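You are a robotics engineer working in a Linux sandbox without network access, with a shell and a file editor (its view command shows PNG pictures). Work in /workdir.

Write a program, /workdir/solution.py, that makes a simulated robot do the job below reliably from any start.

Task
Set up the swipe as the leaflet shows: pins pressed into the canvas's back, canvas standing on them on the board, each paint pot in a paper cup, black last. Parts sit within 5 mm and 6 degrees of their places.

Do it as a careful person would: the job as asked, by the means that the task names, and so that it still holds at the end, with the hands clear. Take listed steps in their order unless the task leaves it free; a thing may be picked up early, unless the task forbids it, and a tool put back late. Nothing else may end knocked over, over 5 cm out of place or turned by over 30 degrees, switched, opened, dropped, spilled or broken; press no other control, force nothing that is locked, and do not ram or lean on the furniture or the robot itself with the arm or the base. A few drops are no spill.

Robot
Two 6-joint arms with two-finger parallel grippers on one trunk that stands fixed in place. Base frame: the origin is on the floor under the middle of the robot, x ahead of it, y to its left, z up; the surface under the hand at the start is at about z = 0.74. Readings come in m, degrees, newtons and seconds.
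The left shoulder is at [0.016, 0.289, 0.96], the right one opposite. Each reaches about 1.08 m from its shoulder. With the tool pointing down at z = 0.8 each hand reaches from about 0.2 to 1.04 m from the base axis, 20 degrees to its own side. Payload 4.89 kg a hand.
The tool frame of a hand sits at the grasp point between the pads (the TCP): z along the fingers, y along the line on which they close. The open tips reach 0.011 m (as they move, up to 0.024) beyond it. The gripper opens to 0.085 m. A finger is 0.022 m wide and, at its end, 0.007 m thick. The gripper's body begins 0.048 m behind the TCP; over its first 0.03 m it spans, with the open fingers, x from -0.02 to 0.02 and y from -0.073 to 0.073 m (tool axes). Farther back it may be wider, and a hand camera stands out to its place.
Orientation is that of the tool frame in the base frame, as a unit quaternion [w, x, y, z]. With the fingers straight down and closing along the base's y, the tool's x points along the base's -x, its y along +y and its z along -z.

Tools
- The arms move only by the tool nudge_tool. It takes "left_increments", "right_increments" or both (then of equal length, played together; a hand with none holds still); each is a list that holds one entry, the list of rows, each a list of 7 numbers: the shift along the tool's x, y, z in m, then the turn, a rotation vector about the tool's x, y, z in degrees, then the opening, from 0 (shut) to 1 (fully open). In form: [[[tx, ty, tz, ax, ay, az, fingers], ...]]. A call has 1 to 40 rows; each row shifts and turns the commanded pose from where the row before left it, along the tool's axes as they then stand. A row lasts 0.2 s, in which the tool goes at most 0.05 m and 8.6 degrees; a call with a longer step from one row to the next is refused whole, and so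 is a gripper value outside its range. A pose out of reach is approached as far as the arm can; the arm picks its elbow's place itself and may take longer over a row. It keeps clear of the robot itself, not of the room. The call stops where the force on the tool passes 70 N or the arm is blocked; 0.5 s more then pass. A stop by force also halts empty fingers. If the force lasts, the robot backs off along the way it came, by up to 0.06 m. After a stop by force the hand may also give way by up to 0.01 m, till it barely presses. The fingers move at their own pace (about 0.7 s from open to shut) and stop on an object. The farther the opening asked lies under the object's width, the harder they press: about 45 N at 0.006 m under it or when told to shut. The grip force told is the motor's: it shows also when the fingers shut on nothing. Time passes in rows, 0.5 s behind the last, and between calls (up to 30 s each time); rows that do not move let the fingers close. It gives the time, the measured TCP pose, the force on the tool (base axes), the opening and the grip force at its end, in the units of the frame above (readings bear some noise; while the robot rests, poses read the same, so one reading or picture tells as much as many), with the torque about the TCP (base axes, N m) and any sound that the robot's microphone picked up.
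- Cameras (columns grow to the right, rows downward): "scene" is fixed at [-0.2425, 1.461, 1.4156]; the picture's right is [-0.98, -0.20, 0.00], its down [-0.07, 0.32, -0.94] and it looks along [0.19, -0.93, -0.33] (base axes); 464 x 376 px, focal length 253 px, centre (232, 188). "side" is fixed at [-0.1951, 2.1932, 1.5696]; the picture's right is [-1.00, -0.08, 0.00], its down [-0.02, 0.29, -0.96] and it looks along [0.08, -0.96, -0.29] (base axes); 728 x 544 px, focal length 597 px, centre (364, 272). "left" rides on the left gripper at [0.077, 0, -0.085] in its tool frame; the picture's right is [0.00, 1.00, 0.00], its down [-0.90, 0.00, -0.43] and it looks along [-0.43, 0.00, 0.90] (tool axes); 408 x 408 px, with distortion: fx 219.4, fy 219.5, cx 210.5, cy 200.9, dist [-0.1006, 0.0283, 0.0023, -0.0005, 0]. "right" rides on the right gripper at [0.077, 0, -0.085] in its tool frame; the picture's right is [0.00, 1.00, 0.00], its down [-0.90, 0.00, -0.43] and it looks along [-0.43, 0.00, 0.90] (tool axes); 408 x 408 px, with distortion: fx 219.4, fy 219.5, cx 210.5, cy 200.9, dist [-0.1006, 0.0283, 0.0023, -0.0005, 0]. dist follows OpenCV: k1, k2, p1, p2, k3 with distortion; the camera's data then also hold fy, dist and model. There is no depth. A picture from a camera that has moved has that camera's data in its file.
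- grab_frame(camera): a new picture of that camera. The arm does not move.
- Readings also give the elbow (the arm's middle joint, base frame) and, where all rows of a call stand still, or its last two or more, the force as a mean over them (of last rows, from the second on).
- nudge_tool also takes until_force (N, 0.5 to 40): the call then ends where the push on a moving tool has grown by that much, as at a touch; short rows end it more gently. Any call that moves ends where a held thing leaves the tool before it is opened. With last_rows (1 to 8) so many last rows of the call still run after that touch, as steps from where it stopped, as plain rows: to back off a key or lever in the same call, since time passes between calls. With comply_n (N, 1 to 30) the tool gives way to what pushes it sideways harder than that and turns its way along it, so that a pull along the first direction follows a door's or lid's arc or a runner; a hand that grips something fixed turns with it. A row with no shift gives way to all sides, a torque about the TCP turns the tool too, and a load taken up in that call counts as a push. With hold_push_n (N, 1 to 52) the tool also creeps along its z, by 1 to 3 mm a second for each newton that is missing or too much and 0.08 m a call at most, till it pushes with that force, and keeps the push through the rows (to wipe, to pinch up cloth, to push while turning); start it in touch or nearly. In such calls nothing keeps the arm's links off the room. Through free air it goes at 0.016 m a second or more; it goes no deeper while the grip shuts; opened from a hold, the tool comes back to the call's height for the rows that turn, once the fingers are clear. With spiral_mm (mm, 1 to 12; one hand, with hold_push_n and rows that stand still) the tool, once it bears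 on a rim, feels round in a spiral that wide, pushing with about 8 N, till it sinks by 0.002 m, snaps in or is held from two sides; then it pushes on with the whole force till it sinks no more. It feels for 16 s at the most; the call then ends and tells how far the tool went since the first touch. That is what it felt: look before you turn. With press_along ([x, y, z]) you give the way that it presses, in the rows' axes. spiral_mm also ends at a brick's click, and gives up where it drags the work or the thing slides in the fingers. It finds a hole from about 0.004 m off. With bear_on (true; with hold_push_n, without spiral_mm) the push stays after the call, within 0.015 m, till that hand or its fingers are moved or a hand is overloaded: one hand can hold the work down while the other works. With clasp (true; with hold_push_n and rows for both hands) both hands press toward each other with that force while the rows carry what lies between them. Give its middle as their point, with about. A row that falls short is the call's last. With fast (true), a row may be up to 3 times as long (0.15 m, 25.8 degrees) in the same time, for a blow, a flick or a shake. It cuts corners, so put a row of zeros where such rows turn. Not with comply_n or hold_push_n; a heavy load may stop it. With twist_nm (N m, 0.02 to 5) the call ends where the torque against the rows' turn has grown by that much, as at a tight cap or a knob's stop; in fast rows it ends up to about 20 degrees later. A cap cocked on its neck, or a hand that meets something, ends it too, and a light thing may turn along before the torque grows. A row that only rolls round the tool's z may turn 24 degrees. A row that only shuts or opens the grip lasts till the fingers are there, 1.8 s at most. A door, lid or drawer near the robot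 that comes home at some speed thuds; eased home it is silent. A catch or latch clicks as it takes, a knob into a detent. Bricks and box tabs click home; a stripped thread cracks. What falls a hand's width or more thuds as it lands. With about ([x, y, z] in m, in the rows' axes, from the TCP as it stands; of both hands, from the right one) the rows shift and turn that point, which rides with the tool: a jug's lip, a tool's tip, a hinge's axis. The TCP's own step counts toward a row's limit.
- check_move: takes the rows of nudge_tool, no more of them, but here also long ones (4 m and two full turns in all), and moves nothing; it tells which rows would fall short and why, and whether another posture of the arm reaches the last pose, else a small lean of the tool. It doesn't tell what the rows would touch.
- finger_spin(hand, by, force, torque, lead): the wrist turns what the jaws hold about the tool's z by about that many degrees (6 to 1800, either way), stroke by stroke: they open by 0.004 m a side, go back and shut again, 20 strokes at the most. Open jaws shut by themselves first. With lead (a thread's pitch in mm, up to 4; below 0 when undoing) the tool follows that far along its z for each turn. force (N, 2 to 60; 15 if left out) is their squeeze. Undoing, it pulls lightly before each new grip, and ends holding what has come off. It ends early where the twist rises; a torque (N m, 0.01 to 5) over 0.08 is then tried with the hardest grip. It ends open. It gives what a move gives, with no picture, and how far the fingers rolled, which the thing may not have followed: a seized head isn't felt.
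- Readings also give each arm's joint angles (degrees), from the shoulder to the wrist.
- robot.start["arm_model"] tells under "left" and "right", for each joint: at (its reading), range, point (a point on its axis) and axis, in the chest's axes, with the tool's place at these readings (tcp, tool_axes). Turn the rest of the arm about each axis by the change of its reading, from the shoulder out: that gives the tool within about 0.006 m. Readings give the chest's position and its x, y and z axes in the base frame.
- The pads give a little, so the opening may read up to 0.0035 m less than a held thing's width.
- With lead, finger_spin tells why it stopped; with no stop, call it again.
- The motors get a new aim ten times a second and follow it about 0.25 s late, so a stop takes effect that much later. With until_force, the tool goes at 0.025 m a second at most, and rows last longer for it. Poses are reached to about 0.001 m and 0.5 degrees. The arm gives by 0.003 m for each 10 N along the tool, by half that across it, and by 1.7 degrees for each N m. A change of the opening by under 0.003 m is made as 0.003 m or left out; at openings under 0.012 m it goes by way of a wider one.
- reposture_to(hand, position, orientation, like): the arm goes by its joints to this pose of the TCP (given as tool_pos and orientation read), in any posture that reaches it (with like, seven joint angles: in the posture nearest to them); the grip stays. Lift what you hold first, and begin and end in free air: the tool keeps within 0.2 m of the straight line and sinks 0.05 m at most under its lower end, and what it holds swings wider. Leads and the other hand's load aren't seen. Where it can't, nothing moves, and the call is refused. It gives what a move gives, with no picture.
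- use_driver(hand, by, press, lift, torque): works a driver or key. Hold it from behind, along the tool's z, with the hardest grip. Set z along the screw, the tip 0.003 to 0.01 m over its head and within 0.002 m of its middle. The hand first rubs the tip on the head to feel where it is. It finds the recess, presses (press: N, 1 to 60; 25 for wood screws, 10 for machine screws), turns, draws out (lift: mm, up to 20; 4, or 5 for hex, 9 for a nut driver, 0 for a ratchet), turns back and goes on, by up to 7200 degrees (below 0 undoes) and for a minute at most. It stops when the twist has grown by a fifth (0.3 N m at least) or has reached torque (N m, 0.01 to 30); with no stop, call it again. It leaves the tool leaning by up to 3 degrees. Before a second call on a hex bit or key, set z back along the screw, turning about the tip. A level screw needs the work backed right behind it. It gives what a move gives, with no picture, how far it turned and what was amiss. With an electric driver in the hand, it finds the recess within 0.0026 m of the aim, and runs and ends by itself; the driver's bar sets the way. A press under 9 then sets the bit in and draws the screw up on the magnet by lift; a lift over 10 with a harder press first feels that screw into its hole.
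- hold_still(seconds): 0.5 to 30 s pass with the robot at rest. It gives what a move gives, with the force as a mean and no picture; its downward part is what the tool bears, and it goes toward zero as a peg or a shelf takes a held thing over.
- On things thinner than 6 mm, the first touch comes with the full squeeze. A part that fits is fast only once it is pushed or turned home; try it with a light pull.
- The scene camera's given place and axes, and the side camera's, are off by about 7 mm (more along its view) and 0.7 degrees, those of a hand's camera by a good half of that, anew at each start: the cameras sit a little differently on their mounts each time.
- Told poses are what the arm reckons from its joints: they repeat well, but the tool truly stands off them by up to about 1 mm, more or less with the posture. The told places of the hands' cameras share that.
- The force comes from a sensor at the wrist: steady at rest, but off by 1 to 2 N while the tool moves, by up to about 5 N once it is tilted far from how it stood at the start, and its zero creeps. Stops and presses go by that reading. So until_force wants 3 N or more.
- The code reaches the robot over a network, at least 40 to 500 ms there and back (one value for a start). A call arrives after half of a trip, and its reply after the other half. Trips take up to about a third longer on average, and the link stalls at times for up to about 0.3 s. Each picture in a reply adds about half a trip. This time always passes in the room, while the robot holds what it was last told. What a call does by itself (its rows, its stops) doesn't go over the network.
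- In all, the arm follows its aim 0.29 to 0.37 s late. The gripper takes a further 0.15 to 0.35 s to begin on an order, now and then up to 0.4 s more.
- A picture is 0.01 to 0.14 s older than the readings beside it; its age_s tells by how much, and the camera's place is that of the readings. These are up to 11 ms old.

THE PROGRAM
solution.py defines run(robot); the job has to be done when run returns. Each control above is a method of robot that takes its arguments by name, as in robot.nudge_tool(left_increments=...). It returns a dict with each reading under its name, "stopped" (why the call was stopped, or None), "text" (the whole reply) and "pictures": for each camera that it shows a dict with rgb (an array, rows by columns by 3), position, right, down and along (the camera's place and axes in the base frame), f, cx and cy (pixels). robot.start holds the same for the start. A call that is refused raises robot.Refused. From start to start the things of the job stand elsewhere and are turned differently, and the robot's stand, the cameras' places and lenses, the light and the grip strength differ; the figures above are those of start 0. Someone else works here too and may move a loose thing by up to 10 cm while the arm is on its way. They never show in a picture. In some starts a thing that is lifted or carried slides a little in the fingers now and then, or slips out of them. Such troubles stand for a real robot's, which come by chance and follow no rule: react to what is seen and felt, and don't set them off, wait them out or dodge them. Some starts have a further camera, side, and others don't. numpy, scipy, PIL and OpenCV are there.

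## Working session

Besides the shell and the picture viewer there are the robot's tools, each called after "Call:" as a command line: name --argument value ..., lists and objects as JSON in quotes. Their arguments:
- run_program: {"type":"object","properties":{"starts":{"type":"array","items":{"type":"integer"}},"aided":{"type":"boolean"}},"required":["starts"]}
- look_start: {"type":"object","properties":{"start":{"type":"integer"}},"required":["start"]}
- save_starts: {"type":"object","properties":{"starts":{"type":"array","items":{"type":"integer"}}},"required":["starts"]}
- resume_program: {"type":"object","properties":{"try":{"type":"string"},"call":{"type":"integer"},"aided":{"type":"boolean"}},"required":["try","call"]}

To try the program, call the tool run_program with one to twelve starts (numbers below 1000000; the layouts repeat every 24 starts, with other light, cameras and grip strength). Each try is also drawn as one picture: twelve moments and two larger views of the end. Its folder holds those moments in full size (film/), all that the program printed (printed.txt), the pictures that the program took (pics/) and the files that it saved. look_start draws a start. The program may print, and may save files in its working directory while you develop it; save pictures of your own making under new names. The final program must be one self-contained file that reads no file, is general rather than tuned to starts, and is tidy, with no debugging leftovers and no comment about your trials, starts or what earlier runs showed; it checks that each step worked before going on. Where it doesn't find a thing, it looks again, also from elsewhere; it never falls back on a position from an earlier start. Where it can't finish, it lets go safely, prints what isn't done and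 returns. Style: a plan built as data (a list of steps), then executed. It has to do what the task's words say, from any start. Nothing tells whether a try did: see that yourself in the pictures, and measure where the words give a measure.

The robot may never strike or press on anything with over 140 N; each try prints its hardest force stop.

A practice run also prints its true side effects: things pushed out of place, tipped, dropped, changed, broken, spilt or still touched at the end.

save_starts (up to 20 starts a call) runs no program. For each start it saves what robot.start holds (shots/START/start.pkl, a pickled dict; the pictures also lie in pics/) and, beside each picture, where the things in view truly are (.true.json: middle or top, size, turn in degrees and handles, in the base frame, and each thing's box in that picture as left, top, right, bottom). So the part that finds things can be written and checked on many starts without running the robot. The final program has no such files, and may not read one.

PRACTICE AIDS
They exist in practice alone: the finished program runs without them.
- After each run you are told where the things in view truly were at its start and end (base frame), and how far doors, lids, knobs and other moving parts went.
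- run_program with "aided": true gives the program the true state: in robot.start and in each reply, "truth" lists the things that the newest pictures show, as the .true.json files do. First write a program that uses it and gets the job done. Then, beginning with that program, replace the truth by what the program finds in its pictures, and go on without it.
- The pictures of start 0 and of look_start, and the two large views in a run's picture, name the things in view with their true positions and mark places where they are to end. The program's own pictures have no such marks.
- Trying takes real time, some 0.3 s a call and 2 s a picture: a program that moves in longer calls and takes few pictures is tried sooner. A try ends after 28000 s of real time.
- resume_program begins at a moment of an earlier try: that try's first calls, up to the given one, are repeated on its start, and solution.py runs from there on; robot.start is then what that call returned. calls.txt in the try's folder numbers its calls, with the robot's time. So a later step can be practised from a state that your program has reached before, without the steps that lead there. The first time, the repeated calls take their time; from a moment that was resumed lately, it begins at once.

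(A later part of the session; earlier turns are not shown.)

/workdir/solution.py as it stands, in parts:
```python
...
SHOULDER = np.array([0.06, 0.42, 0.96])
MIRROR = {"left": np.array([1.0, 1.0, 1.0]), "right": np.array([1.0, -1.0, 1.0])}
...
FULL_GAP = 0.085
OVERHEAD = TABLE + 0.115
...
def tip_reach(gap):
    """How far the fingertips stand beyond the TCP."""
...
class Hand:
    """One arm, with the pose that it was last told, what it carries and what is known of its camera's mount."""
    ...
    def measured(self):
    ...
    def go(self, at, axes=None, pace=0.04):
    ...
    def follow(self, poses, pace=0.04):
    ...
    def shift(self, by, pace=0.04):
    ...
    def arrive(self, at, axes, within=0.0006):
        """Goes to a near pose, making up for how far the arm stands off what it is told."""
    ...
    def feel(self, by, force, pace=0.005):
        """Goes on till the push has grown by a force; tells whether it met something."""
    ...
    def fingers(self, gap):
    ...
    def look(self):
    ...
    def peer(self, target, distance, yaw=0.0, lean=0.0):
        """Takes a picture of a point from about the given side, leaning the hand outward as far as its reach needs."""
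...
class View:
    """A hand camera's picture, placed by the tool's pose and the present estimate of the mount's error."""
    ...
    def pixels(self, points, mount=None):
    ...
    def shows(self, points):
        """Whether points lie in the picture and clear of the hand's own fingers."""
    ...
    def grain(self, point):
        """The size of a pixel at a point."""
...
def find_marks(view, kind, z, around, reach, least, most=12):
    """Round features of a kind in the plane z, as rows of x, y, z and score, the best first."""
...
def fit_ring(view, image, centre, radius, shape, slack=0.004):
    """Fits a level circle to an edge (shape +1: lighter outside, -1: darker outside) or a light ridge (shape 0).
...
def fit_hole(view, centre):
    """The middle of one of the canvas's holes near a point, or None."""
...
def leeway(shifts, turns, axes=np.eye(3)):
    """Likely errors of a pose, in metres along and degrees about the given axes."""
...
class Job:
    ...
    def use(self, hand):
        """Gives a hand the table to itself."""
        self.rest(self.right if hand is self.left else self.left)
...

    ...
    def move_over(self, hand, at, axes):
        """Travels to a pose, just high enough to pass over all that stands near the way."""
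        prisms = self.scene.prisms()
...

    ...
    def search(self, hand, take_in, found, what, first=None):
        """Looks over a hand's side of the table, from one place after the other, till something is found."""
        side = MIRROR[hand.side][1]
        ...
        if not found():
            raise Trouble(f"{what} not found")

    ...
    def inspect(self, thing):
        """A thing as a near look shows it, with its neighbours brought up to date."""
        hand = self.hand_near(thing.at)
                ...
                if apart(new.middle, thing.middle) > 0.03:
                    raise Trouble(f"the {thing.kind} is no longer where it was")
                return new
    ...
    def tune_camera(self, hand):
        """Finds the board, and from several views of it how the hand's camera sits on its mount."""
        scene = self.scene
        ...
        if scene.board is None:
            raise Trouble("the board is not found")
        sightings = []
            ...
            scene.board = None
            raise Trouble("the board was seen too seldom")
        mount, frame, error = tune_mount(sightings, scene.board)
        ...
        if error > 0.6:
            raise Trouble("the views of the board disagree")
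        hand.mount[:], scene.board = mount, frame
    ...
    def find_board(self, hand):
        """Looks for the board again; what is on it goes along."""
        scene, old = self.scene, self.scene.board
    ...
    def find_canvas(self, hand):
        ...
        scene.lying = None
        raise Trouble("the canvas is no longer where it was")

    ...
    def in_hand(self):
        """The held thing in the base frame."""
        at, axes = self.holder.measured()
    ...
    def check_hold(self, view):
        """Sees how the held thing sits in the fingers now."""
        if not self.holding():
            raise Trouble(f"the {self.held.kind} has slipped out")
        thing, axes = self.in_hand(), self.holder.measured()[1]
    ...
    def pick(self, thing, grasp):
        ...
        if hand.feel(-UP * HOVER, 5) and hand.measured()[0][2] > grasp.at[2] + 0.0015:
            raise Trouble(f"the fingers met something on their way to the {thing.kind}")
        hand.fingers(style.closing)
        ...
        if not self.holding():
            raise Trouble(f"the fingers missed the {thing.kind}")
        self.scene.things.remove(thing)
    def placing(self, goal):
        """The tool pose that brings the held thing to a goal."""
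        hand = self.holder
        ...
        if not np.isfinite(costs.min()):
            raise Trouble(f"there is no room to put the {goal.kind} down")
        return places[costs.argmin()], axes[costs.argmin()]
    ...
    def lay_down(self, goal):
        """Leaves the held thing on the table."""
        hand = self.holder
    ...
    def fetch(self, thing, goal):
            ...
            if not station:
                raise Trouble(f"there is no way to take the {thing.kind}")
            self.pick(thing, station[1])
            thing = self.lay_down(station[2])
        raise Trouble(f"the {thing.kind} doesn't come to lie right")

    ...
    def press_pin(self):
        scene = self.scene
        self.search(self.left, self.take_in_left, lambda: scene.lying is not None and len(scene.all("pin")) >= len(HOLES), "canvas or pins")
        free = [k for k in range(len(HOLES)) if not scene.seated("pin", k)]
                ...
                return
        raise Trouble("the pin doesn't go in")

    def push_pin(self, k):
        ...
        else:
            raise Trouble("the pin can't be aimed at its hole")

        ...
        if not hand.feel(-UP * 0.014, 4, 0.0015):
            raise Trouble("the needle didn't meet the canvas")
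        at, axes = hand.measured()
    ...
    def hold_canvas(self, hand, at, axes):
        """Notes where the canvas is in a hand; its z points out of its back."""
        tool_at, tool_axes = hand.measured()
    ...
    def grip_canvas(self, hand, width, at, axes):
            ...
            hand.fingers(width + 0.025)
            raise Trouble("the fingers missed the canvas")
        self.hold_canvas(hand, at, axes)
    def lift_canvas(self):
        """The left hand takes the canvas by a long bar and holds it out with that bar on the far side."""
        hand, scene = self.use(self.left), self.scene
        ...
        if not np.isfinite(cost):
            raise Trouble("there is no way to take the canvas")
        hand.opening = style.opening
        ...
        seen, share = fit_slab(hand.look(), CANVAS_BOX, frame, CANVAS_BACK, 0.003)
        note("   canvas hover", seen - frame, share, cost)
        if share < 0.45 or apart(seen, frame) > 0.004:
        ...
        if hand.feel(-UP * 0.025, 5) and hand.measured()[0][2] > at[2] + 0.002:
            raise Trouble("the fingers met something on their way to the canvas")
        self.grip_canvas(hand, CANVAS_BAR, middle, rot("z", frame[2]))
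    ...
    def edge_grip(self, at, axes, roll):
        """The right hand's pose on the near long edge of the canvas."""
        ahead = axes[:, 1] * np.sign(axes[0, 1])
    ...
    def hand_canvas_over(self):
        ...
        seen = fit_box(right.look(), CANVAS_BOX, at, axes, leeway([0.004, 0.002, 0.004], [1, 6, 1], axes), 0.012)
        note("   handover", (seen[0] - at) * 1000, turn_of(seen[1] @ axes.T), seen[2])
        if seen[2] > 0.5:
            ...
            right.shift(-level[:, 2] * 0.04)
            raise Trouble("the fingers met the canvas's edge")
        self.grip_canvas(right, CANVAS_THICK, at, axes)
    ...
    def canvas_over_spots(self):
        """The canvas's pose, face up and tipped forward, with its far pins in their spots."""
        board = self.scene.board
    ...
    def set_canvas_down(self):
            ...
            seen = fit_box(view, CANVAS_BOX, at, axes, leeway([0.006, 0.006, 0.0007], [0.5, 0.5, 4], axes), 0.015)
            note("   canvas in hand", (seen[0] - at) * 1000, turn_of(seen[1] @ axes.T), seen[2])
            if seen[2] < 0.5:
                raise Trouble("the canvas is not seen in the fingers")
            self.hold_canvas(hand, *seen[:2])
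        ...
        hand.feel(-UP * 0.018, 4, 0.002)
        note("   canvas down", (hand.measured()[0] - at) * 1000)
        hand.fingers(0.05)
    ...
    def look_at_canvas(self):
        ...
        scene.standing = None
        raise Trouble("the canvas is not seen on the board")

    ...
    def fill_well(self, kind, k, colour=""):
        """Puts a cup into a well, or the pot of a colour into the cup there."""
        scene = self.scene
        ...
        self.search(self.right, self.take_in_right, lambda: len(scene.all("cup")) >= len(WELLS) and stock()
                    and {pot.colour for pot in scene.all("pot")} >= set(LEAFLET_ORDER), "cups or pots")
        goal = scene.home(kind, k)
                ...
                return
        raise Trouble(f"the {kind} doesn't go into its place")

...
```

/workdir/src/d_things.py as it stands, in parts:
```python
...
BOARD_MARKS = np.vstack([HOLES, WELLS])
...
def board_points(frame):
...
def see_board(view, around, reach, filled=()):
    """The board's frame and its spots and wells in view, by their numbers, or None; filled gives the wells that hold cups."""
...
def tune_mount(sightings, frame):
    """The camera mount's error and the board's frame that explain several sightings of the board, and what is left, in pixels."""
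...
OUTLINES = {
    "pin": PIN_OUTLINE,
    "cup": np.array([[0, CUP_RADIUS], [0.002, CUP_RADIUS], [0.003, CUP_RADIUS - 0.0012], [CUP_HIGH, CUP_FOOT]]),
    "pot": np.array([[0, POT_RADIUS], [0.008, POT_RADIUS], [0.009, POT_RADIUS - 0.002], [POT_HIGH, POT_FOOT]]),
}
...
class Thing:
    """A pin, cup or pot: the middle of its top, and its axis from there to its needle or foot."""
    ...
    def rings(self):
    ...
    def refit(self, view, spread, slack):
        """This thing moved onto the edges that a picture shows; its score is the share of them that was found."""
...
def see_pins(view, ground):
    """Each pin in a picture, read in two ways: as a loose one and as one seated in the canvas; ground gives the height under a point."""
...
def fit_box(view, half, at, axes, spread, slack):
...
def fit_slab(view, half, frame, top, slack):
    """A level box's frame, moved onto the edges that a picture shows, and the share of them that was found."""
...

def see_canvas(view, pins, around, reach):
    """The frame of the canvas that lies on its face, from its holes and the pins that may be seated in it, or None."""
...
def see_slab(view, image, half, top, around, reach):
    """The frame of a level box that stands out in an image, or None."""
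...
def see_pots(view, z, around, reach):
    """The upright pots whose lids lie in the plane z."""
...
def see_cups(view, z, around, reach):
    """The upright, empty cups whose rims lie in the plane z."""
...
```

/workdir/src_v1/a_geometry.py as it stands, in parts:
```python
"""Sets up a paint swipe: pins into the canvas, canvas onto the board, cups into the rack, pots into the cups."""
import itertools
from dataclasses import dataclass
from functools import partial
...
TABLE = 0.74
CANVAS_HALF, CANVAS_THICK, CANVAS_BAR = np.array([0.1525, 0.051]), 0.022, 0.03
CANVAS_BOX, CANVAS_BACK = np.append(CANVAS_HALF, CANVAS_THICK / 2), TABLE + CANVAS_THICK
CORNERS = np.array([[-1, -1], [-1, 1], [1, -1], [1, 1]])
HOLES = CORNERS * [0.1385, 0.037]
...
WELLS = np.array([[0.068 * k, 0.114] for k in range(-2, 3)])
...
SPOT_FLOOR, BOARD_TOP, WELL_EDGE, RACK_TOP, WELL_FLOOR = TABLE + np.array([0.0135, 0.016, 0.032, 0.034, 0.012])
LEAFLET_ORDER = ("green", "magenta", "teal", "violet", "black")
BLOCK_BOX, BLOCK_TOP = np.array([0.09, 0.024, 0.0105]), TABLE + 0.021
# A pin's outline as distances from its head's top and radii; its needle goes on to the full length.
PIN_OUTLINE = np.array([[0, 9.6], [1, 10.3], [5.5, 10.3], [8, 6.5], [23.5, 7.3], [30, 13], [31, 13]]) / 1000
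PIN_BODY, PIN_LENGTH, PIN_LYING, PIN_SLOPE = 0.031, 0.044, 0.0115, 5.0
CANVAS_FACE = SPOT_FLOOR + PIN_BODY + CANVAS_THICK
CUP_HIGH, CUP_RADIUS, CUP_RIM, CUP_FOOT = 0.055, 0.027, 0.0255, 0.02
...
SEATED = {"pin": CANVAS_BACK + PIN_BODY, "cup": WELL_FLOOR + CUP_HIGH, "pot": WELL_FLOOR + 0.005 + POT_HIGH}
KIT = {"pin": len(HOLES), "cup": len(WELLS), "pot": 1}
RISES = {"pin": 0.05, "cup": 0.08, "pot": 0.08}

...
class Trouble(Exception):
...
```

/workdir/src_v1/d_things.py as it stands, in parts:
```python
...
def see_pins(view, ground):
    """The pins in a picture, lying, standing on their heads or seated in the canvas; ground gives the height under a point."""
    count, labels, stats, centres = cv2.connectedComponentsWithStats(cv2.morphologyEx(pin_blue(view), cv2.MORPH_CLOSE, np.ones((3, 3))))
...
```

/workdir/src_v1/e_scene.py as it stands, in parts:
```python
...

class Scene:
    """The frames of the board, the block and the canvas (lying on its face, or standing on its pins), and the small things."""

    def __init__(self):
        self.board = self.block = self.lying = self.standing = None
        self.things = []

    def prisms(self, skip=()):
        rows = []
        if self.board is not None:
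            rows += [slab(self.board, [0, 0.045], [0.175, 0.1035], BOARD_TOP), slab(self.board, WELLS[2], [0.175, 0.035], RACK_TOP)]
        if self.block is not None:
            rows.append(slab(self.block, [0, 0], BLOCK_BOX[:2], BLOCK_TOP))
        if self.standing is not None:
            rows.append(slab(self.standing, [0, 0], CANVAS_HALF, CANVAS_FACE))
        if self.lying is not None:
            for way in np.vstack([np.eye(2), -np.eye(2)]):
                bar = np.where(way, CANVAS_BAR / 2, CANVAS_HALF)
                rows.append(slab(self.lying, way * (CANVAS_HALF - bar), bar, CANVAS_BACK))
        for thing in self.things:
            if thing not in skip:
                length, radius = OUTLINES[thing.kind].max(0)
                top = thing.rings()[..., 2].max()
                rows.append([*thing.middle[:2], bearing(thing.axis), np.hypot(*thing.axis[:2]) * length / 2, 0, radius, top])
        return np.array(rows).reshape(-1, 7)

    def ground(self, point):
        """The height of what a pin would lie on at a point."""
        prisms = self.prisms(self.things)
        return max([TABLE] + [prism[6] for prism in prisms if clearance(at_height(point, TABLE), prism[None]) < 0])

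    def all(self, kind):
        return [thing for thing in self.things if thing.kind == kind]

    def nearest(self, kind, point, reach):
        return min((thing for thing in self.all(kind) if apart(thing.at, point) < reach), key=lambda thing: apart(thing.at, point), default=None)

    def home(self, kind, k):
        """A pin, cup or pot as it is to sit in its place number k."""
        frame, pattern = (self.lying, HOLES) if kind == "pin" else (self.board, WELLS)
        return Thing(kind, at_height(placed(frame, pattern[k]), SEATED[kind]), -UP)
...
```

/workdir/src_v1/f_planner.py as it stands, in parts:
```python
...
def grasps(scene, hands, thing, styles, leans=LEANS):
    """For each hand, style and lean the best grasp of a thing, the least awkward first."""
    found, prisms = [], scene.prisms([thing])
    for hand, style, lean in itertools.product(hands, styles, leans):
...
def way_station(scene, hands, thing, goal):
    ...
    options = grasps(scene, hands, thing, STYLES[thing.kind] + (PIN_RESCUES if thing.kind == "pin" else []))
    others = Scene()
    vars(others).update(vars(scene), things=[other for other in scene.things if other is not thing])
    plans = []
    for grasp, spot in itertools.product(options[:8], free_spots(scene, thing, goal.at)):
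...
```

```bash
cd /workdir && python3 - <<'E'
p='src/a_geometry.py'; s=open(p).read()
s=s.replace("PIN_OUTLINE = np.array([[0, 9.6], [1, 10.3], [5.5, 10.3], [8, 6.5], [23.5, 7.3], [30, 13], [31, 13]]) / 1000",
"PIN_OUTLINE = np.array([[0, 9.2], [0.8, 9.8], [4, 9.8], [6.7, 6.3], [22.7, 7], [29.2, 12.6], [30.7, 12.6]]) / 1000")
s=s.replace('''KIT = {"pin": len(HOLES), "cup": len(WELLS), "pot": 1}\n''','')
open(p,'w').write(s)

p='src/e_scene.py'; s=open(p).read()
a=s.index('class Scene:')
s=s[:a]+'''class Scene:
    """The frames of the board, the block and the canvas (lying on its face, or standing on its pins), and the small things.

    A hole or a well is "empty", holds a "pin", a "cup" or a "pot" in a cup, or is "unknown" till it has been seen."""

    def __init__(self):
        self.board = self.block = self.lying = self.standing = None
        self.holes, self.wells = ["unknown"] * len(HOLES), ["unknown"] * len(WELLS)
        self.loose = []

    def home(self, kind, k):
        """A pin, cup or pot as it is to sit in its place number k."""
        frame, pattern = (self.lying, HOLES) if kind == "pin" else (self.board, WELLS)
        return Thing(kind, at_height(placed(frame, pattern[k]), SEATED[kind]), -UP)

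    def prisms(self, skip=None):
        rows, things = [], [thing for thing in self.loose if thing is not skip]
        if self.board is not None:
            rows += [slab(self.board, [0, 0.045], [0.175, 0.1035], BOARD_TOP), slab(self.board, WELLS[2], [0.175, 0.035], RACK_TOP)]
            things += [self.home("cup" if state == "cup" else "pot", k) for k, state in enumerate(self.wells) if state != "empty"]
        if self.block is not None:
            rows.append(slab(self.block, [0, 0], BLOCK_BOX[:2], BLOCK_TOP))
        if self.standing is not None:
            rows.append(slab(self.standing, [0, 0], CANVAS_HALF, CANVAS_FACE))
        if self.lying is not None:
            for way in np.vstack([np.eye(2), -np.eye(2)]):
                bar = np.where(way, CANVAS_BAR / 2, CANVAS_HALF)
                rows.append(slab(self.lying, way * (CANVAS_HALF - bar), bar, CANVAS_BACK))
            things += [self.home("pin", k) for k, state in enumerate(self.holes) if state != "empty"]
        for thing in things:
            length, radius = OUTLINES[thing.kind].max(0)
            top = max(thing.at[2], thing.at[2] + length * thing.axis[2]) + radius * np.hypot(*thing.axis[:2])
            rows.append([*thing.middle[:2], bearing(thing.axis), np.hypot(*thing.axis[:2]) * length / 2, 0, radius, top])
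        return np.array(rows).reshape(-1, 7)

    def ground(self, point):
        """The height of the table, or of the flat thing on it, at a point."""
        return max([TABLE] + [prism[6] for prism in self.prisms() if not prism[5] and clearance(at_height(point, TABLE), prism[None]) < 0])

    def stock(self, kind, colour=""):
        return [thing for thing in self.loose if (thing.kind, thing.colour) == (kind, colour)]

    def wanted(self, kind):
        """How many loose things of a kind (and colour) there can still be."""
        return {"pin": len(HOLES) - self.holes.count("pin"), "cup": self.wells.count("empty") + self.wells.count("unknown"), "pot": 1}[kind]

    def in_sight(self, view, thing):
        """Whether a picture ought to show a thing plainly."""
        ray = thing.at + unit(view.eye - thing.at) * np.linspace(0.01, 0.15, 15)[:, None]
        return view.grain(thing.at) < 0.0022 and view.shows(thing.rings()).all() and clearance(ray, self.prisms(thing)).min() > 0.01

    def merge(self, view, kind, found):
        """Takes in what a picture shows of one kind; when there are then more than there can be, the doubtful ones go."""
        for thing in [thing for thing in self.loose if thing.kind == kind]:
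            if any(apart(thing.middle, new.middle) < 1.4 * OUTLINES[kind][0, 1] for new in found):
                self.loose.remove(thing)
            elif self.in_sight(view, thing):
                thing.score -= 0.5
        self.loose += found
        for colour in {thing.colour for thing in self.loose if thing.kind == kind}:
            for thing in sorted(self.stock(kind, colour), key=lambda thing: -thing.score)[self.wanted(kind):]:
                if thing.score < 0.45:
                    self.loose.remove(thing)

    def note_canvas_and_pins(self, view, around, reach):
        """Takes in the loose pins, and the canvas if it is seen lying on its face; gives those pins and whether it is."""
        readings = see_pins(view, self.ground)
        frame = see_canvas(view, [seated for _, seated in readings if seated.score > 0.65], around, reach) if reach else None
        if frame is not None:
            last = 0 if self.lying is None else self.lying[2]
            self.lying, self.standing = np.array([*frame[:2], last + wrap(frame[2] - last, 180)]), None
        for k, hole in enumerate([] if self.lying is None else at_height(placed(self.lying, HOLES), CANVAS_BACK)):
            there = [reading for reading in readings if reading[1].score > 0.6 and apart(reading[1].at, hole) < 0.004]
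            readings = [reading for reading in readings if reading not in there]
            if frame is not None and (there or see_hole(view, hole, 0.003) is not None):
                self.holes[k] = "pin" if there else "empty"
        pins = [pin for pin, _ in readings if pin.score > 0.62 and np.linalg.norm(pin.at[:2]) < 1.25]
        self.merge(view, "pin", pins)
        return pins, frame is not None

    def note_block(self, view, around, reach):
        if self.block is not None:
            if not view.shows(at_height(placed(self.block, CORNERS * BLOCK_BOX[:2]), BLOCK_TOP)).all():
                return
            frame, share = fit_slab(view, BLOCK_BOX, self.block, BLOCK_TOP, 0.004)
            if share > 0.55:
                self.block = frame
                return
        frame = see_slab(view, "warm", BLOCK_BOX, BLOCK_TOP, around, reach)
        if frame is not None and (self.block is not None or self.ground(frame) == TABLE):
            self.block = frame

    def note_rack(self, view):
        """Takes in what the wells hold; gives the numbers of those that the picture shows plainly."""
        wells, states = placed(self.board, WELLS), {}
        for state, points in (("empty", find_marks(view, "well", WELL_EDGE, wells[2], 0.16, 0.55)),
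                              ("cup", [cup.at for cup in see_cups(view, SEATED["cup"], wells[2], 0.16)]),
                              ("pot", [pot.at for pot in see_pots(view, SEATED["pot"], wells[2], 0.16)])):
            states.update({int(apart(wells, point).argmin()): state for point in points if apart(wells, point).min() < 0.0045})
            note("   rack", state, [(int(apart(wells, point).argmin()), round(1000 * apart(wells, point).min(), 1)) for point in points])
        for k, state in states.items():
            self.wells[k] = state
        return list(states)

    def note_cups_and_pots(self, view, around, reach):
        """Takes in the cups and pots on the table, and gives them."""
        others = [at_height(well, z) for well in placed(self.board, WELLS) for z in (WELL_EDGE, SEATED["cup"], SEATED["pot"])]
        found = []
        for kind, see, high in (("pot", see_pots, POT_HIGH), ("cup", see_cups, CUP_HIGH)):
            taken = view.pixels(others + [pot.at for pot in found])
            things = [thing for thing in see(view, TABLE + high, around, reach)
                      if self.ground(thing.at) == TABLE and apart(taken, view.pixels(thing.at)).min() * view.grain(thing.at) > 0.01]
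            self.merge(view, kind, things)
            found += things
        return found

    def confirm_board(self, view):
        """Whether a picture shows the board where it is thought to be; its frame is brought up to date."""
        points, marks = board_points(self.board), {}
        for k, (point, state) in enumerate(zip(points, ["spot"] * len(HOLES) + self.wells)):
            if state in ("cup", "pot"):
                top = at_height(point, SEATED[state])
                ring = fit_ring(view, "pale", top, LID_DISC, 1) if state == "pot" else fit_ring(view, "light", top, CUP_RIM, 0, 0.003)
                if ring and ring[2] > 0.6 and apart(ring[0], top) < 0.0035:
                    marks[k] = point
            else:
                mark = (fit_spot if state == "spot" else fit_well)(view, point)
                if mark is not None and apart(mark, point) < 0.003:
                    marks[k] = mark
        if len(marks) > 1:
            self.board = fit_frame(BOARD_MARKS[[*marks] * 2 + [*range(len(points))]], [*marks.values()] * 2 + [*points])
        note("   board marks", list(marks), self.board)
        return len(marks) > 1
'''
open(p,'w').write(s)

p='src/d_things.py'; s=open(p).read()
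s=s.replace('''def see_canvas(''','''def see_hole(view, around, reach):
    """The middle of the canvas's hole near a point, or None."""
    marks = find_marks(view, "hole", CANVAS_BACK, around, reach, 0.25, 1)
    return fit_hole(view, marks[0]) if len(marks) else None


def see_canvas(''')
open(p,'w').write(s)

p='src/f_planner.py'; s=open(p).read()
s=s.replace('scene.prisms([thing])','scene.prisms(thing)')
s=s.replace('''    others = Scene()
    vars(others).update(vars(scene), things=[other for other in scene.things if other is not thing])
''','''    others = copy.copy(scene)
    others.loose = [other for other in scene.loose if other is not thing]
''')
open(p,'w').write(s)
p='src/a_geometry.py'; s=open(p).read()
s=s.replace('import itertools\n','import copy\nimport itertools\nfrom collections import Counter\n')
open(p,'w').write(s)
E
cat > src/g_steps.py <<'E'

# ---------------------------------------------------------------- the work

RESTS = {"left": np.array([0.5, 0.55, 1.05]), "right": np.array([0.5, -0.55, 1.05])}
# Where the cameras search: points of the table, with the hand's yaw and lean.
VANTAGES = [(0.78, 0.15, 0, 6), (0.8, 0.38, 0, 6), (0.98, 0.3, 0, 20), (0.98, 0.0, 0, 20), (0.72, 0.3, 0, -6), (0.72, 0.0, 0, -6),
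            (0.85, 0.5, -60, 10), (0.85, 0.2, 60, 10), (0.85, 0.2, -70, 10)]
TUNING_VIEWS = [(0.3, 0, 0), (0.3, 85, -5), (0.3, -85, -5), (0.28, 0, 28)]
HOVER = 0.04
HANDOVER = np.array([0.745, 0.0, TABLE + 0.125])
TURNOVER = np.array([0.7, 0.0, TABLE + 0.25])
CANVAS_TILT, CANVAS_BITE = 6.0, 0.02


class Job:
    def __init__(self, robot):
        self.left, self.right = self.hands = Hand(robot, "left"), Hand(robot, "right")
        self.scene = Scene()
        self.tuned = []
        self.holder = self.held = self.style = None
        self.canvas_grip = {}
        self.reviewed = False

    # ------------------------------------------------------------ getting about

    def rest(self, hand):
        if np.linalg.norm(hand.at - RESTS[hand.side]) > 0.02:
            hand.travel(RESTS[hand.side], facing(0), OVERHEAD)

    def use(self, hand):
        """Gives a hand the table to itself."""
        self.rest(self.right if hand is self.left else self.left)
        return hand

    def hand_near(self, point):
        """The hand to look at a point with: the one that is out already, unless the point lies far on the other side."""
        out = max(self.hands, key=lambda hand: np.linalg.norm(hand.at - RESTS[hand.side]))
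        other = self.right if out is self.left else self.left
        return self.use(self.holder or (out if point[1] * MIRROR[out.side][1] > -0.2 else other))

    def move_over(self, hand, at, axes):
        """Travels to a pose, just high enough to pass over all that stands near the way."""
        prisms = self.scene.prisms()
        way = at_height(np.linspace(hand.at, at, 12), TABLE)
        tops = [prism[6] for prism in prisms if clearance(way, prism[None]).min() < 0.16]
        hand.travel(at, axes, max([TABLE + 0.02, *tops]) + 0.018, upright=self.held is not None and self.held.kind != "pin")

    def overlook(self, hand, target, distance, yaw=0.0, lean=0.0):
        if not len(hand.load):
            hand.opening = FULL_GAP
        return hand.peer(at_height(target, TABLE), distance, yaw, lean)

    def search(self, hand, take_in, found, what):
        """Looks over a hand's side of the table, from one place after the other, till something is found."""
        side = MIRROR[hand.side][1]
        for x, y, yaw, lean in VANTAGES:
            if not found():
                around = np.array([x, self.scene.board[1] / 2 + side * (y + 0.1 * (side < 0))])
                take_in(self.overlook(self.use(hand), around, 0.42, side * yaw, lean), around)
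        if not found():
            raise Trouble(f"{what} not found")

    def take_in_left(self, view, around):
        self.scene.note_canvas_and_pins(view, around, 0.36)
        self.scene.note_block(view, around, 0.25)

    def take_in_right(self, view, around):
        self.scene.note_cups_and_pots(view, around, 0.36)

    def inspect(self, thing):
        """A thing as a near look shows it, with its neighbours brought up to date."""
        hand, scene = self.hand_near(thing.at), self.scene
        for yaw, lean in ((0, 4), (-50 * MIRROR[hand.side][1], 0)):
            view = self.overlook(hand, thing.at, 0.22 + thing.at[2] - TABLE, yaw, lean)
            if thing.kind == "pin":
                found = scene.note_canvas_and_pins(view, thing.at, 0)[0]
                scene.note_block(view, thing.at, 0.2)
            else:
                found = scene.note_cups_and_pots(view, thing.at, 0.16)
            alike = [new for new in found if (new.kind, new.colour) == (thing.kind, thing.colour) and apart(new.at, thing.at) < 0.12]
            if alike:
                break
        if thing in scene.loose:
            scene.loose.remove(thing)
        new = min(alike, key=lambda new: apart(new.middle, thing.middle), default=None)
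        if new is None or apart(new.middle, thing.middle) > 0.03:
            raise Trouble(f"the {thing.kind} is no longer where it was")
        return new

    # ------------------------------------------------------------ getting ready

    def tune_camera(self, hand):
        """Finds the board, and from several views of it how the hand's camera sits on its mount."""
        scene = self.scene
        self.use(hand)
        for y in (0.0, 0.3, -0.3):
            if scene.board is None:
                seen = see_board(self.overlook(hand, [0.82, y], 0.45, 0, 6), [0.82, y], 0.4)
                scene.board = seen and seen[0]
        if scene.board is None:
            raise Trouble("the board is not found")
        sightings = []
        for distance, yaw, lean in TUNING_VIEWS:
            middle = placed(scene.board, [0, 0.04])
            view = self.overlook(hand, middle, distance, yaw, lean)
            seen = see_board(view, middle, 0.24)
            if seen:
                scene.board = seen[0]
                sightings.append((view, seen[1]))
        if len(sightings) < 3:
            scene.board = None
            raise Trouble("the board was seen too seldom")
        mount, frame, error = tune_mount(sightings, scene.board)
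        note("   mount", hand.side, mount, frame, error)
        if error > 0.6:
            raise Trouble("the views of the board disagree")
        hand.mount[:], scene.board = mount, frame
        scene.note_rack(sightings[0][0])
        self.tuned.append(hand)

    def find_board(self, hand):
        """Looks for the board again; what is on it goes along."""
        scene = self.scene
        for yaw, lean in ((0, 6), (40, 15), (-40, 15)):
            middle = placed(scene.board, [0, 0.07])
            view = self.overlook(hand, middle, 0.4, yaw, lean)
            if scene.confirm_board(view):
                return
            filled = see_pots(view, SEATED["pot"], middle, 0.3) + see_cups(view, SEATED["cup"], middle, 0.3)
            seen = see_board(view, middle, 0.3, filled)
            if seen:
                scene.board = seen[0]
                if scene.standing is not None:
                    scene.standing = scene.board.copy()
                return
        raise Trouble("the board is not found")

    # ------------------------------------------------------------ small things

    def holding(self):
        hand, style = self.holder, self.style
        return hand.squeeze > 0.5 if self.held.kind == "cup" else hand.gap > min(style.closing + 0.001, style.width - 0.004) and hand.squeeze > 5

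    def in_hand(self):
        """The held thing in the base frame."""
        at, axes = self.holder.measured()
        return Thing(self.held.kind, at + axes @ self.held.at, axes @ self.held.axis, self.held.colour, self.held.score)

    def hold(self, thing):
        at, axes = self.holder.measured()
        self.held = Thing(thing.kind, (thing.at - at) @ axes, thing.axis @ axes, thing.colour, thing.score)
        self.holder.load = self.held.rings().reshape(-1, 3)

    def check_hold(self, view):
        """Sees how the held thing sits in the fingers now."""
        if not self.holding():
            raise Trouble(f"the {self.held.kind} has slipped out")
        thing, axes = self.in_hand(), self.holder.measured()[1]
        best = thing.refit(view, leeway([0.002, 0.0005, 0.002], [1, 4, 1], axes), 0.004)
        if best.score < 0.7:
            grip = thing.at + thing.axis * self.style.station
            for turn, slide in itertools.product((0, -15, 15, -30, 30), (0, 0.006)):
                axis = turn_by(axes[:, 1] * turn) @ thing.axis
                guess = Thing(thing.kind, grip - axis * self.style.station - UP * slide, axis, thing.colour)
                fit = guess.refit(view, leeway([0.003, 0.0005, 0.003], [1, 8, 1], axes), 0.006)
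                if fit.score > best.score + 0.08:
                    best = fit
        note("   in hand", (best.at - thing.at) @ axes * 1000, turn_of(turn_onto(thing.axis, best.axis)) @ axes, round(best.score, 2))
        if best.score > 0.45:
            self.hold(best)
        return self.in_hand()

    def pick(self, thing, grasp):
        hand, style = self.use(grasp.hand), grasp.style
        hand.opening = style.opening
        self.move_over(hand, grasp.at + UP * HOVER, grasp.axes)
        exact = thing.refit(hand.look(), leeway([0.002, 0.002, 0], [0, 0, 5]), 0.004)
        note("   hover", thing.kind, (exact.at - thing.at) * 1000, angle_between(exact.axis, thing.axis), round(exact.score, 2))
        if exact.score < 0.5:
            raise Trouble(f"the {thing.kind} is no longer where it was")
        turn = turn_onto(thing.axis, exact.axis)
        hand.arrive(exact.at + turn @ (grasp.at - thing.at) + UP * HOVER, turn @ grasp.axes, 0.001)
        if hand.feel(-UP * HOVER, 5) and hand.measured()[0][2] > grasp.at[2] + 0.0015:
            raise Trouble(f"the fingers met something on their way to the {thing.kind}")
        hand.fingers(style.closing)
        if style.skews != (0,):
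            across = hand.axes[:, 1] * np.sign(hand.axes[:, 1] @ exact.axis)
            axis = across if 90 in style.skews else unit(exact.axis - across * (across @ exact.axis))
            exact = Thing(thing.kind, exact.middle - axis * PIN_BODY / 2, axis)
        self.holder, self.style = hand, style
        self.hold(exact)
        if not self.holding():
            raise Trouble(f"the fingers missed the {thing.kind}")
        self.scene.loose.remove(thing)

    def placing(self, goal):
        """The tool pose that brings the held thing to a goal."""
        hand = self.holder
        places, axes, costs, ways = placings(self.scene, Grasp(hand, self.style, *hand.measured(), 0), self.in_hand(), goal)
        costs += np.abs(wrap(np.arange(len(costs)) * 10.0)) / (50 if apart(hand.at, goal.at) < 0.06 else 400)
        if not goal.upright and goal.score:
            costs += 5 * np.maximum(1 - ways @ goal.axis, 0) ** 0.5
        if not np.isfinite(costs.min()):
            raise Trouble(f"there is no room to put the {goal.kind} down")
        return places[costs.argmin()], axes[costs.argmin()]

    def let_go(self):
        """Opens the fingers and lifts them clear."""
        hand = self.holder
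        hand.fingers(max(hand.gap, 2 * OUTLINES[self.held.kind][0, 1]) + 0.011)
        self.holder = self.held = None
        hand.load = np.zeros((0, 3))
        hand.shift(UP * HOVER, 0.012)

    def lay_down(self, goal):
        """Leaves the held thing on the table."""
        hand = self.holder
        at, axes = self.placing(goal)
        self.move_over(hand, at + UP * 0.025, axes)
        if self.style.skews == (0,):
            self.check_hold(hand.look())
            at, axes = self.placing(goal)
            hand.arrive(at + UP * 0.02, axes, 0.002)
        hand.feel(UP * (at[2] - hand.measured()[0][2] - (0.002 if goal.kind == "cup" else 0.008)), 4, 0.003)
        self.scene.loose.append(self.in_hand())
        self.let_go()
        return self.scene.loose[-1]

    def fetch(self, stock, goal):
        """Picks one of some things up so that it can go to a goal, moving it to a better place first if it has to."""
        thing = min(stock, key=lambda thing: getattr(direct_grasp(self.scene, self.hands, thing, goal), "cost", 20) - 5 * thing.score)
        for _ in range(4):
            thing = self.inspect(thing)
            grasp = direct_grasp(self.scene, self.hands, thing, goal)
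            station = way_station(self.scene, self.hands, thing, goal) if grasp is None or grasp.cost > 9 else None
            note("   plan", thing.kind, thing.colour, thing.at, thing.axis, round(thing.score, 2))
            note("     ", grasp and (grasp.hand.side, grasp.style.opening, round(grasp.cost, 1), round(angle_between(grasp.axes[:, 2], -UP))),
                 station and (round(station[0], 1), station[1].hand.side, station[1].style.skews, station[2].at))
            if grasp and not (station and station[0] < grasp.cost):
                return self.pick(thing, grasp)
            if not station:
                thing.score -= 3
                raise Trouble(f"there is no way to take the {thing.kind}")
            self.pick(thing, station[1])
            thing = self.lay_down(station[2])
        raise Trouble(f"the {thing.kind} doesn't come to lie right")

    # ------------------------------------------------------------ pins

    def look_at_holes(self, hand=None):
        """Looks at the canvas that lies on its face till it is plain what its holes hold."""
        scene = self.scene
        if scene.lying is None:
            return
        hand, found = hand or self.hand_near(scene.lying), False
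        for distance, yaw, lean in ((0.32, -75, 0), (0.4, 0, 4), (0.4, 70, 0), (0.5, -50, 0)):
            view = self.overlook(hand, scene.lying, distance, yaw, lean)
            if scene.note_canvas_and_pins(view, scene.lying, 0.3)[1]:
                scene.note_block(view, scene.lying, 0.25)
                found = True
                note("   holes", scene.lying, scene.holes, [(pin.at[:2], round(pin.score, 2)) for pin in scene.loose])
                if "unknown" not in scene.holes:
                    return
        if not found:
            scene.lying = None
            raise Trouble("the canvas is no longer where it was")

    def press_pin(self):
        scene = self.scene
        self.search(self.left, self.take_in_left, lambda: scene.lying is not None and len(scene.stock("pin")) >= scene.holes.count("empty"),
                    "canvas or pins")
        if "unknown" in scene.holes:
            return
        k = max((k for k, state in enumerate(scene.holes) if state == "empty"), key=lambda k: apart(scene.home("pin", k).at, SHOULDER))
        self.fetch(scene.stock("pin"), scene.home("pin", k))
        for _ in range(3):
            if self.push_pin(*self.aim_pin(k)):
                scene.holes[k] = "unknown"
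                return self.let_go()
        raise Trouble("the pin doesn't go in")

    def aim_pin(self, k):
        """Gives the tool's pose in which the held pin's needle is at the mouth of a hole."""
        hand, scene = self.holder, self.scene
        for _ in range(4):
            goal = scene.home("pin", k)
            at, axes = self.placing(goal)
            self.move_over(hand, at + UP * (PIN_LENGTH - PIN_BODY + 0.012), axes)
            view = hand.look()
            pin, hole = self.check_hold(view), see_hole(view, goal.at, 0.008)
            note("   hole", hole, goal.at)
            if hole is None:
                self.look_at_holes(hand)
                if scene.holes[k] != "empty":
                    raise Trouble("the hole isn't free")
            elif angle_between(pin.axis, -UP) < 4:
                break
        else:
            raise Trouble("the pin can't be aimed at its hole")

        # A touch beside the hole tells how far along its line of sight the needle's tip is.
        tip = pin.at + pin.axis * PIN_LENGTH
        eye, sight = (view.eye - view.tool_at) @ view.tool_axes, unit(tip - view.eye) @ view.tool_axes
        beside = hole + 0.013 * heading(scene.lying[2]) * -CORNERS[k, 0]
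        hand.go(hand.at + beside + UP * 0.006 - tip, pace=0.01)
        if not hand.feel(-UP * 0.012, 4, 0.0015):
            raise Trouble("the needle didn't meet the canvas")
        at, axes = hand.measured()
        eye, sight = at + axes @ eye, axes @ sight
        touch = eye + sight * (CANVAS_BACK - eye[2]) / sight[2]
        note("   touch", (touch - self.in_hand().at - self.in_hand().axis * PIN_LENGTH) * 1000)
        if np.linalg.norm(touch - beside) > 0.008:
            raise Trouble("the needle met the canvas at an unlikely height")
        return at + hole - touch, axes

    def push_pin(self, at, axes):
        """Presses the held pin in from the mouth of its hole; tells whether it went home."""
        hand = self.holder
        hand.follow([(hand.at + UP * 0.005, hand.axes), None, (at + UP * 0.004, hand.axes)], 0.01)
        hand.arrive(at + UP * 0.004, axes, 0.0005)
        for force, travel, least in ((8, 0.018, 0.0035), (24, 0.028, 0.0), (36, 0.036, 0.0)):
            hand.feel(-UP * travel, force, 0.002)
            depth = at[2] - hand.measured()[0][2]
            note("   depth", force, (hand.measured()[0] - at) * 1000)
            if "snap" in hand.reply["text"]:
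                return True
            if depth < least:
                break
        if depth > PIN_LENGTH - PIN_BODY - 0.0015:
            return True
        hand.shift(UP * (depth + 0.012), 0.005)
        return False

    # ------------------------------------------------------------ canvas

    def hold_canvas(self, hand, at, axes):
        """Notes where the canvas is in a hand; its z points out of its back."""
        tool_at, tool_axes = hand.measured()
        self.canvas_grip[hand] = (at - tool_at) @ tool_axes, tool_axes.T @ axes
        corners = np.vstack([lattice(*[[-1, 1]] * 3) * CANVAS_BOX, at_height(HOLES, CANVAS_BOX[2] + PIN_BODY)])
        hand.load = self.canvas_grip[hand][0] + corners @ self.canvas_grip[hand][1].T

    def release_canvas(self, hand, gap):
        hand.fingers(gap)
        del self.canvas_grip[hand]
        hand.load = np.zeros((0, 3))

    def canvas_pose(self, hand):
        if hand.gap < hand.opening + 0.004:
            self.release_canvas(hand, 0.05)
            raise Trouble("the canvas has slipped out")
        (at, axes), (offset, turn) = hand.measured(), self.canvas_grip[hand]
        return at + axes @ offset, axes @ turn

    def tool_for_canvas(self, hand, at, axes):
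        offset, turn = self.canvas_grip[hand]
        return at - axes @ turn.T @ offset, axes @ turn.T

    def grip_canvas(self, hand, width, at, axes):
        hand.fingers(width - 0.012)
        if abs(hand.gap - width + 0.002) > 0.003:
            hand.fingers(width + 0.025)
            raise Trouble("the fingers missed the canvas")
        self.hold_canvas(hand, at, axes)

    def lift_canvas(self):
        """The left hand takes the canvas by a long bar and holds it out with that bar on the far side."""
        hand, scene = self.use(self.left), self.scene
        frame, style, options = scene.lying, Style(0, 0.005, CANVAS_BAR + 0.015, 0, CANVAS_BAR), []
        middle = at_height(frame, TABLE + CANVAS_BOX[2])
        for bar, half, lean in itertools.product((-1, 1), (0, 180), (-20, -10, 0, 10, 20)):
            axes, turn = facing(frame[2] + half, lean), rot("z", -90 * bar - frame[2])
            at = grip_place(Thing("bar", at_height(placed(frame, [0, bar * (CANVAS_HALF[1] - CANVAS_BAR / 2)]), CANVAS_BACK - 0.006), UP), style, axes)
            out = HANDOVER + turn @ (at - middle), turn @ axes
            cost = pose_costs(scene.prisms(), hand, at[None], axes[None], style.opening, 0.1)[0]
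            cost += pose_costs(scene.prisms(), hand, out[0][None], out[1][None], style.opening, HOVER)[0] + abs(lean) / 20
            options.append((cost, at, axes, out))
        cost, at, axes, out = min(options, key=lambda option: option[0])
        if not np.isfinite(cost):
            raise Trouble("there is no way to take the canvas")
        hand.opening = style.opening
        self.move_over(hand, at + UP * 0.06, axes)
        seen, share = fit_slab(hand.look(), CANVAS_BOX, frame, CANVAS_BACK, 0.003)
        note("   canvas hover", seen - frame, share, cost)
        if share < 0.45 or apart(seen, frame) > 0.004:
            raise Trouble("the canvas is no longer where it was")
        hand.arrive(at + UP * 0.025, axes, 0.001)
        if hand.feel(-UP * 0.025, 5) and hand.measured()[0][2] > at[2] + 0.002:
            raise Trouble("the fingers met something on their way to the canvas")
        self.grip_canvas(hand, CANVAS_BAR, middle, rot("z", frame[2]))
        scene.lying = None
        hand.shift(UP * 0.02, 0.01)
        hand.travel(*out, HANDOVER[2] - CANVAS_BOX[2] - 0.005, upright=True)

    def edge_grip(self, at, axes, roll):
        """The right hand's pose on the near long edge of the canvas."""
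        ahead = axes[:, 1] * np.sign(axes[0, 1])
        normal = axes[:, 2] * np.sign(axes[2, 2]) * roll
        return at + ahead * (CANVAS_BITE - CANVAS_HALF[1] - tip_reach(CANVAS_THICK)), np.column_stack([np.cross(normal, ahead), normal, ahead])

    def hand_canvas_over(self):
        left, right = self.left, self.right
        at, axes = self.canvas_pose(left)
        grip, level = self.edge_grip(at, axes, 1)
        right.opening = 0.055
        if apart(right.at, grip) > 0.15:
            right.travel(grip + [-0.09, -0.22, 0.1], level, OVERHEAD)
        right.go(grip + [-0.09, 0, 0.05], level)
        seen = fit_box(right.look(), CANVAS_BOX, at, axes, leeway([0.004, 0.002, 0.004], [1, 6, 1], axes), 0.012)
        note("   handover", (seen[0] - at) * 1000, turn_of(seen[1] @ axes.T), seen[2])
        if seen[2] > 0.5:
            at, axes = seen[:2]
        grip, level = self.edge_grip(at, axes, 1)
        right.go(grip - level[:, 2] * 0.04, level)
        if right.feel(level[:, 2] * 0.04, 5):
            right.shift(-level[:, 2] * 0.04)
            raise Trouble("the fingers met the canvas's edge")
        self.grip_canvas(right, CANVAS_THICK, at, axes)
        self.release_canvas(left, CANVAS_BAR + 0.015)
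        left.shift(UP * 0.07, 0.02)
        left.travel(RESTS["left"], facing(0), left.at[2] - 0.03)

    def turn_canvas_over(self):
        rolls = [(TURNOVER, facing(0, 90) @ rot("z", roll)) for roll in (90, 45, 0, -45, -90)]
        self.right.follow([rolls[0], None, *rolls[1:]])

    def canvas_over_spots(self):
        """The canvas's pose, face up and tipped forward, with its far pins in their spots."""
        board = self.scene.board
        toe = np.array([0, HOLES[-1, 1] + PIN_OUTLINE[0, 1], -CANVAS_BOX[2] - PIN_BODY])
        tipped = rot("z", board[2]) @ rot("x", -CANVAS_TILT)
        at = at_height(placed(board, toe[:2]), SPOT_FLOOR) - tipped @ toe
        axes = self.canvas_pose(self.right)[1]
        return at, max((tipped @ rot(axis, 180) for axis in "xy"), key=lambda flipped: np.trace(flipped.T @ axes))

    def watch_board(self, yaw=0.0):
        return self.overlook(self.left, placed(self.scene.board, [0, 0.02]), 0.38, yaw, 4)

    def set_canvas_down(self):
        hand, scene = self.right, self.scene
        at, axes = self.tool_for_canvas(hand, *self.canvas_over_spots())
        hand.follow([(at_height(at, max(hand.at[2], at[2] + 0.015)), axes), None, (at + UP * 0.015, axes)], 0.03)
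        for _ in range(4):
            view = self.watch_board()
            if not scene.confirm_board(view):
                hand.shift(UP * 0.04)
                self.find_board(self.left)
                view = self.watch_board()
            at, axes = self.canvas_pose(hand)
            seen = fit_box(view, CANVAS_BOX, at, axes, leeway([0.006, 0.006, 0.0007], [0.5, 0.5, 4], axes), 0.015)
            note("   canvas in hand", (seen[0] - at) * 1000, turn_of(seen[1] @ axes.T), seen[2])
            if seen[2] < 0.5:
                raise Trouble("the canvas is not seen in the fingers")
            self.hold_canvas(hand, *seen[:2])
            at, axes = self.tool_for_canvas(hand, *self.canvas_over_spots())
            moved = apart(hand.measured()[0], at) + 0.15 * np.radians(np.linalg.norm(turn_of(axes @ hand.measured()[1].T)))
            hand.arrive(at + UP * 0.012, axes)
            if moved < 0.006:
                break
        hand.feel(-UP * 0.018, 4, 0.002)
        note("   canvas down", (hand.measured()[0] - at) * 1000)
        self.release_canvas(hand, 0.05)
        scene.standing = scene.board.copy()
        hand.shift(-heading(bearing(axes[:, 2])) * 0.05, 0.01)
        hand.shift(UP * 0.1)

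    def look_at_canvas(self):
        """Sees where the canvas is, unless a hand holds it."""
        scene = self.scene
        if self.canvas_grip or scene.standing is None:
            return self.look_at_holes()
        for yaw in (0, -50):
            view = self.watch_board(yaw)
            if not scene.confirm_board(view):
                self.find_board(self.left)
            frame, share = fit_slab(view, CANVAS_BOX, scene.standing, CANVAS_FACE, 0.01)
            note("   standing", frame, scene.board, share)
            if share < 0.55:
                frame = see_slab(view, "pale", CANVAS_BOX, CANVAS_FACE, scene.standing, 0.15)
            if frame is not None:
                scene.standing = np.array([*frame[:2], scene.board[2] + wrap(frame[2] - scene.board[2], 180)])
                return
        scene.standing = None
        raise Trouble("the canvas is not seen on the board")

    def canvas_stands(self):
        scene = self.scene
        return scene.standing is not None and apart(placed(scene.standing, HOLES), placed(scene.board, HOLES)).max() < 0.0035

    def stand_canvas(self):
        scene = self.scene
        if not self.canvas_grip:
            if scene.standing is not None:
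                raise Trouble("the canvas stands off its place")
            self.search(self.left, self.take_in_left, lambda: scene.lying is not None, "canvas")
            self.lift_canvas()
        if self.left in self.canvas_grip:
            self.hand_canvas_over()
        if self.canvas_pose(self.right)[1][2, 2] > 0:
            self.turn_canvas_over()
        self.set_canvas_down()

    # ------------------------------------------------------------ cups and pots

    def look_at_well(self, k):
        """Looks at the rack till it is plain what a well holds."""
        scene = self.scene
        for yaw, lean in ((0, 8), (50, 8), (-50, 8)):
            well = scene.home("cup", k).at
            hand = self.hand_near(well)
            view = self.overlook(hand, well, 0.3, yaw, lean)
            if k in scene.note_rack(view):
                scene.note_cups_and_pots(view, well, 0.2)
                return
            if not scene.confirm_board(view):
                self.find_board(hand)
        raise Trouble("it can't be seen what the well holds")

    def fill_well(self, kind, k, colour=""):
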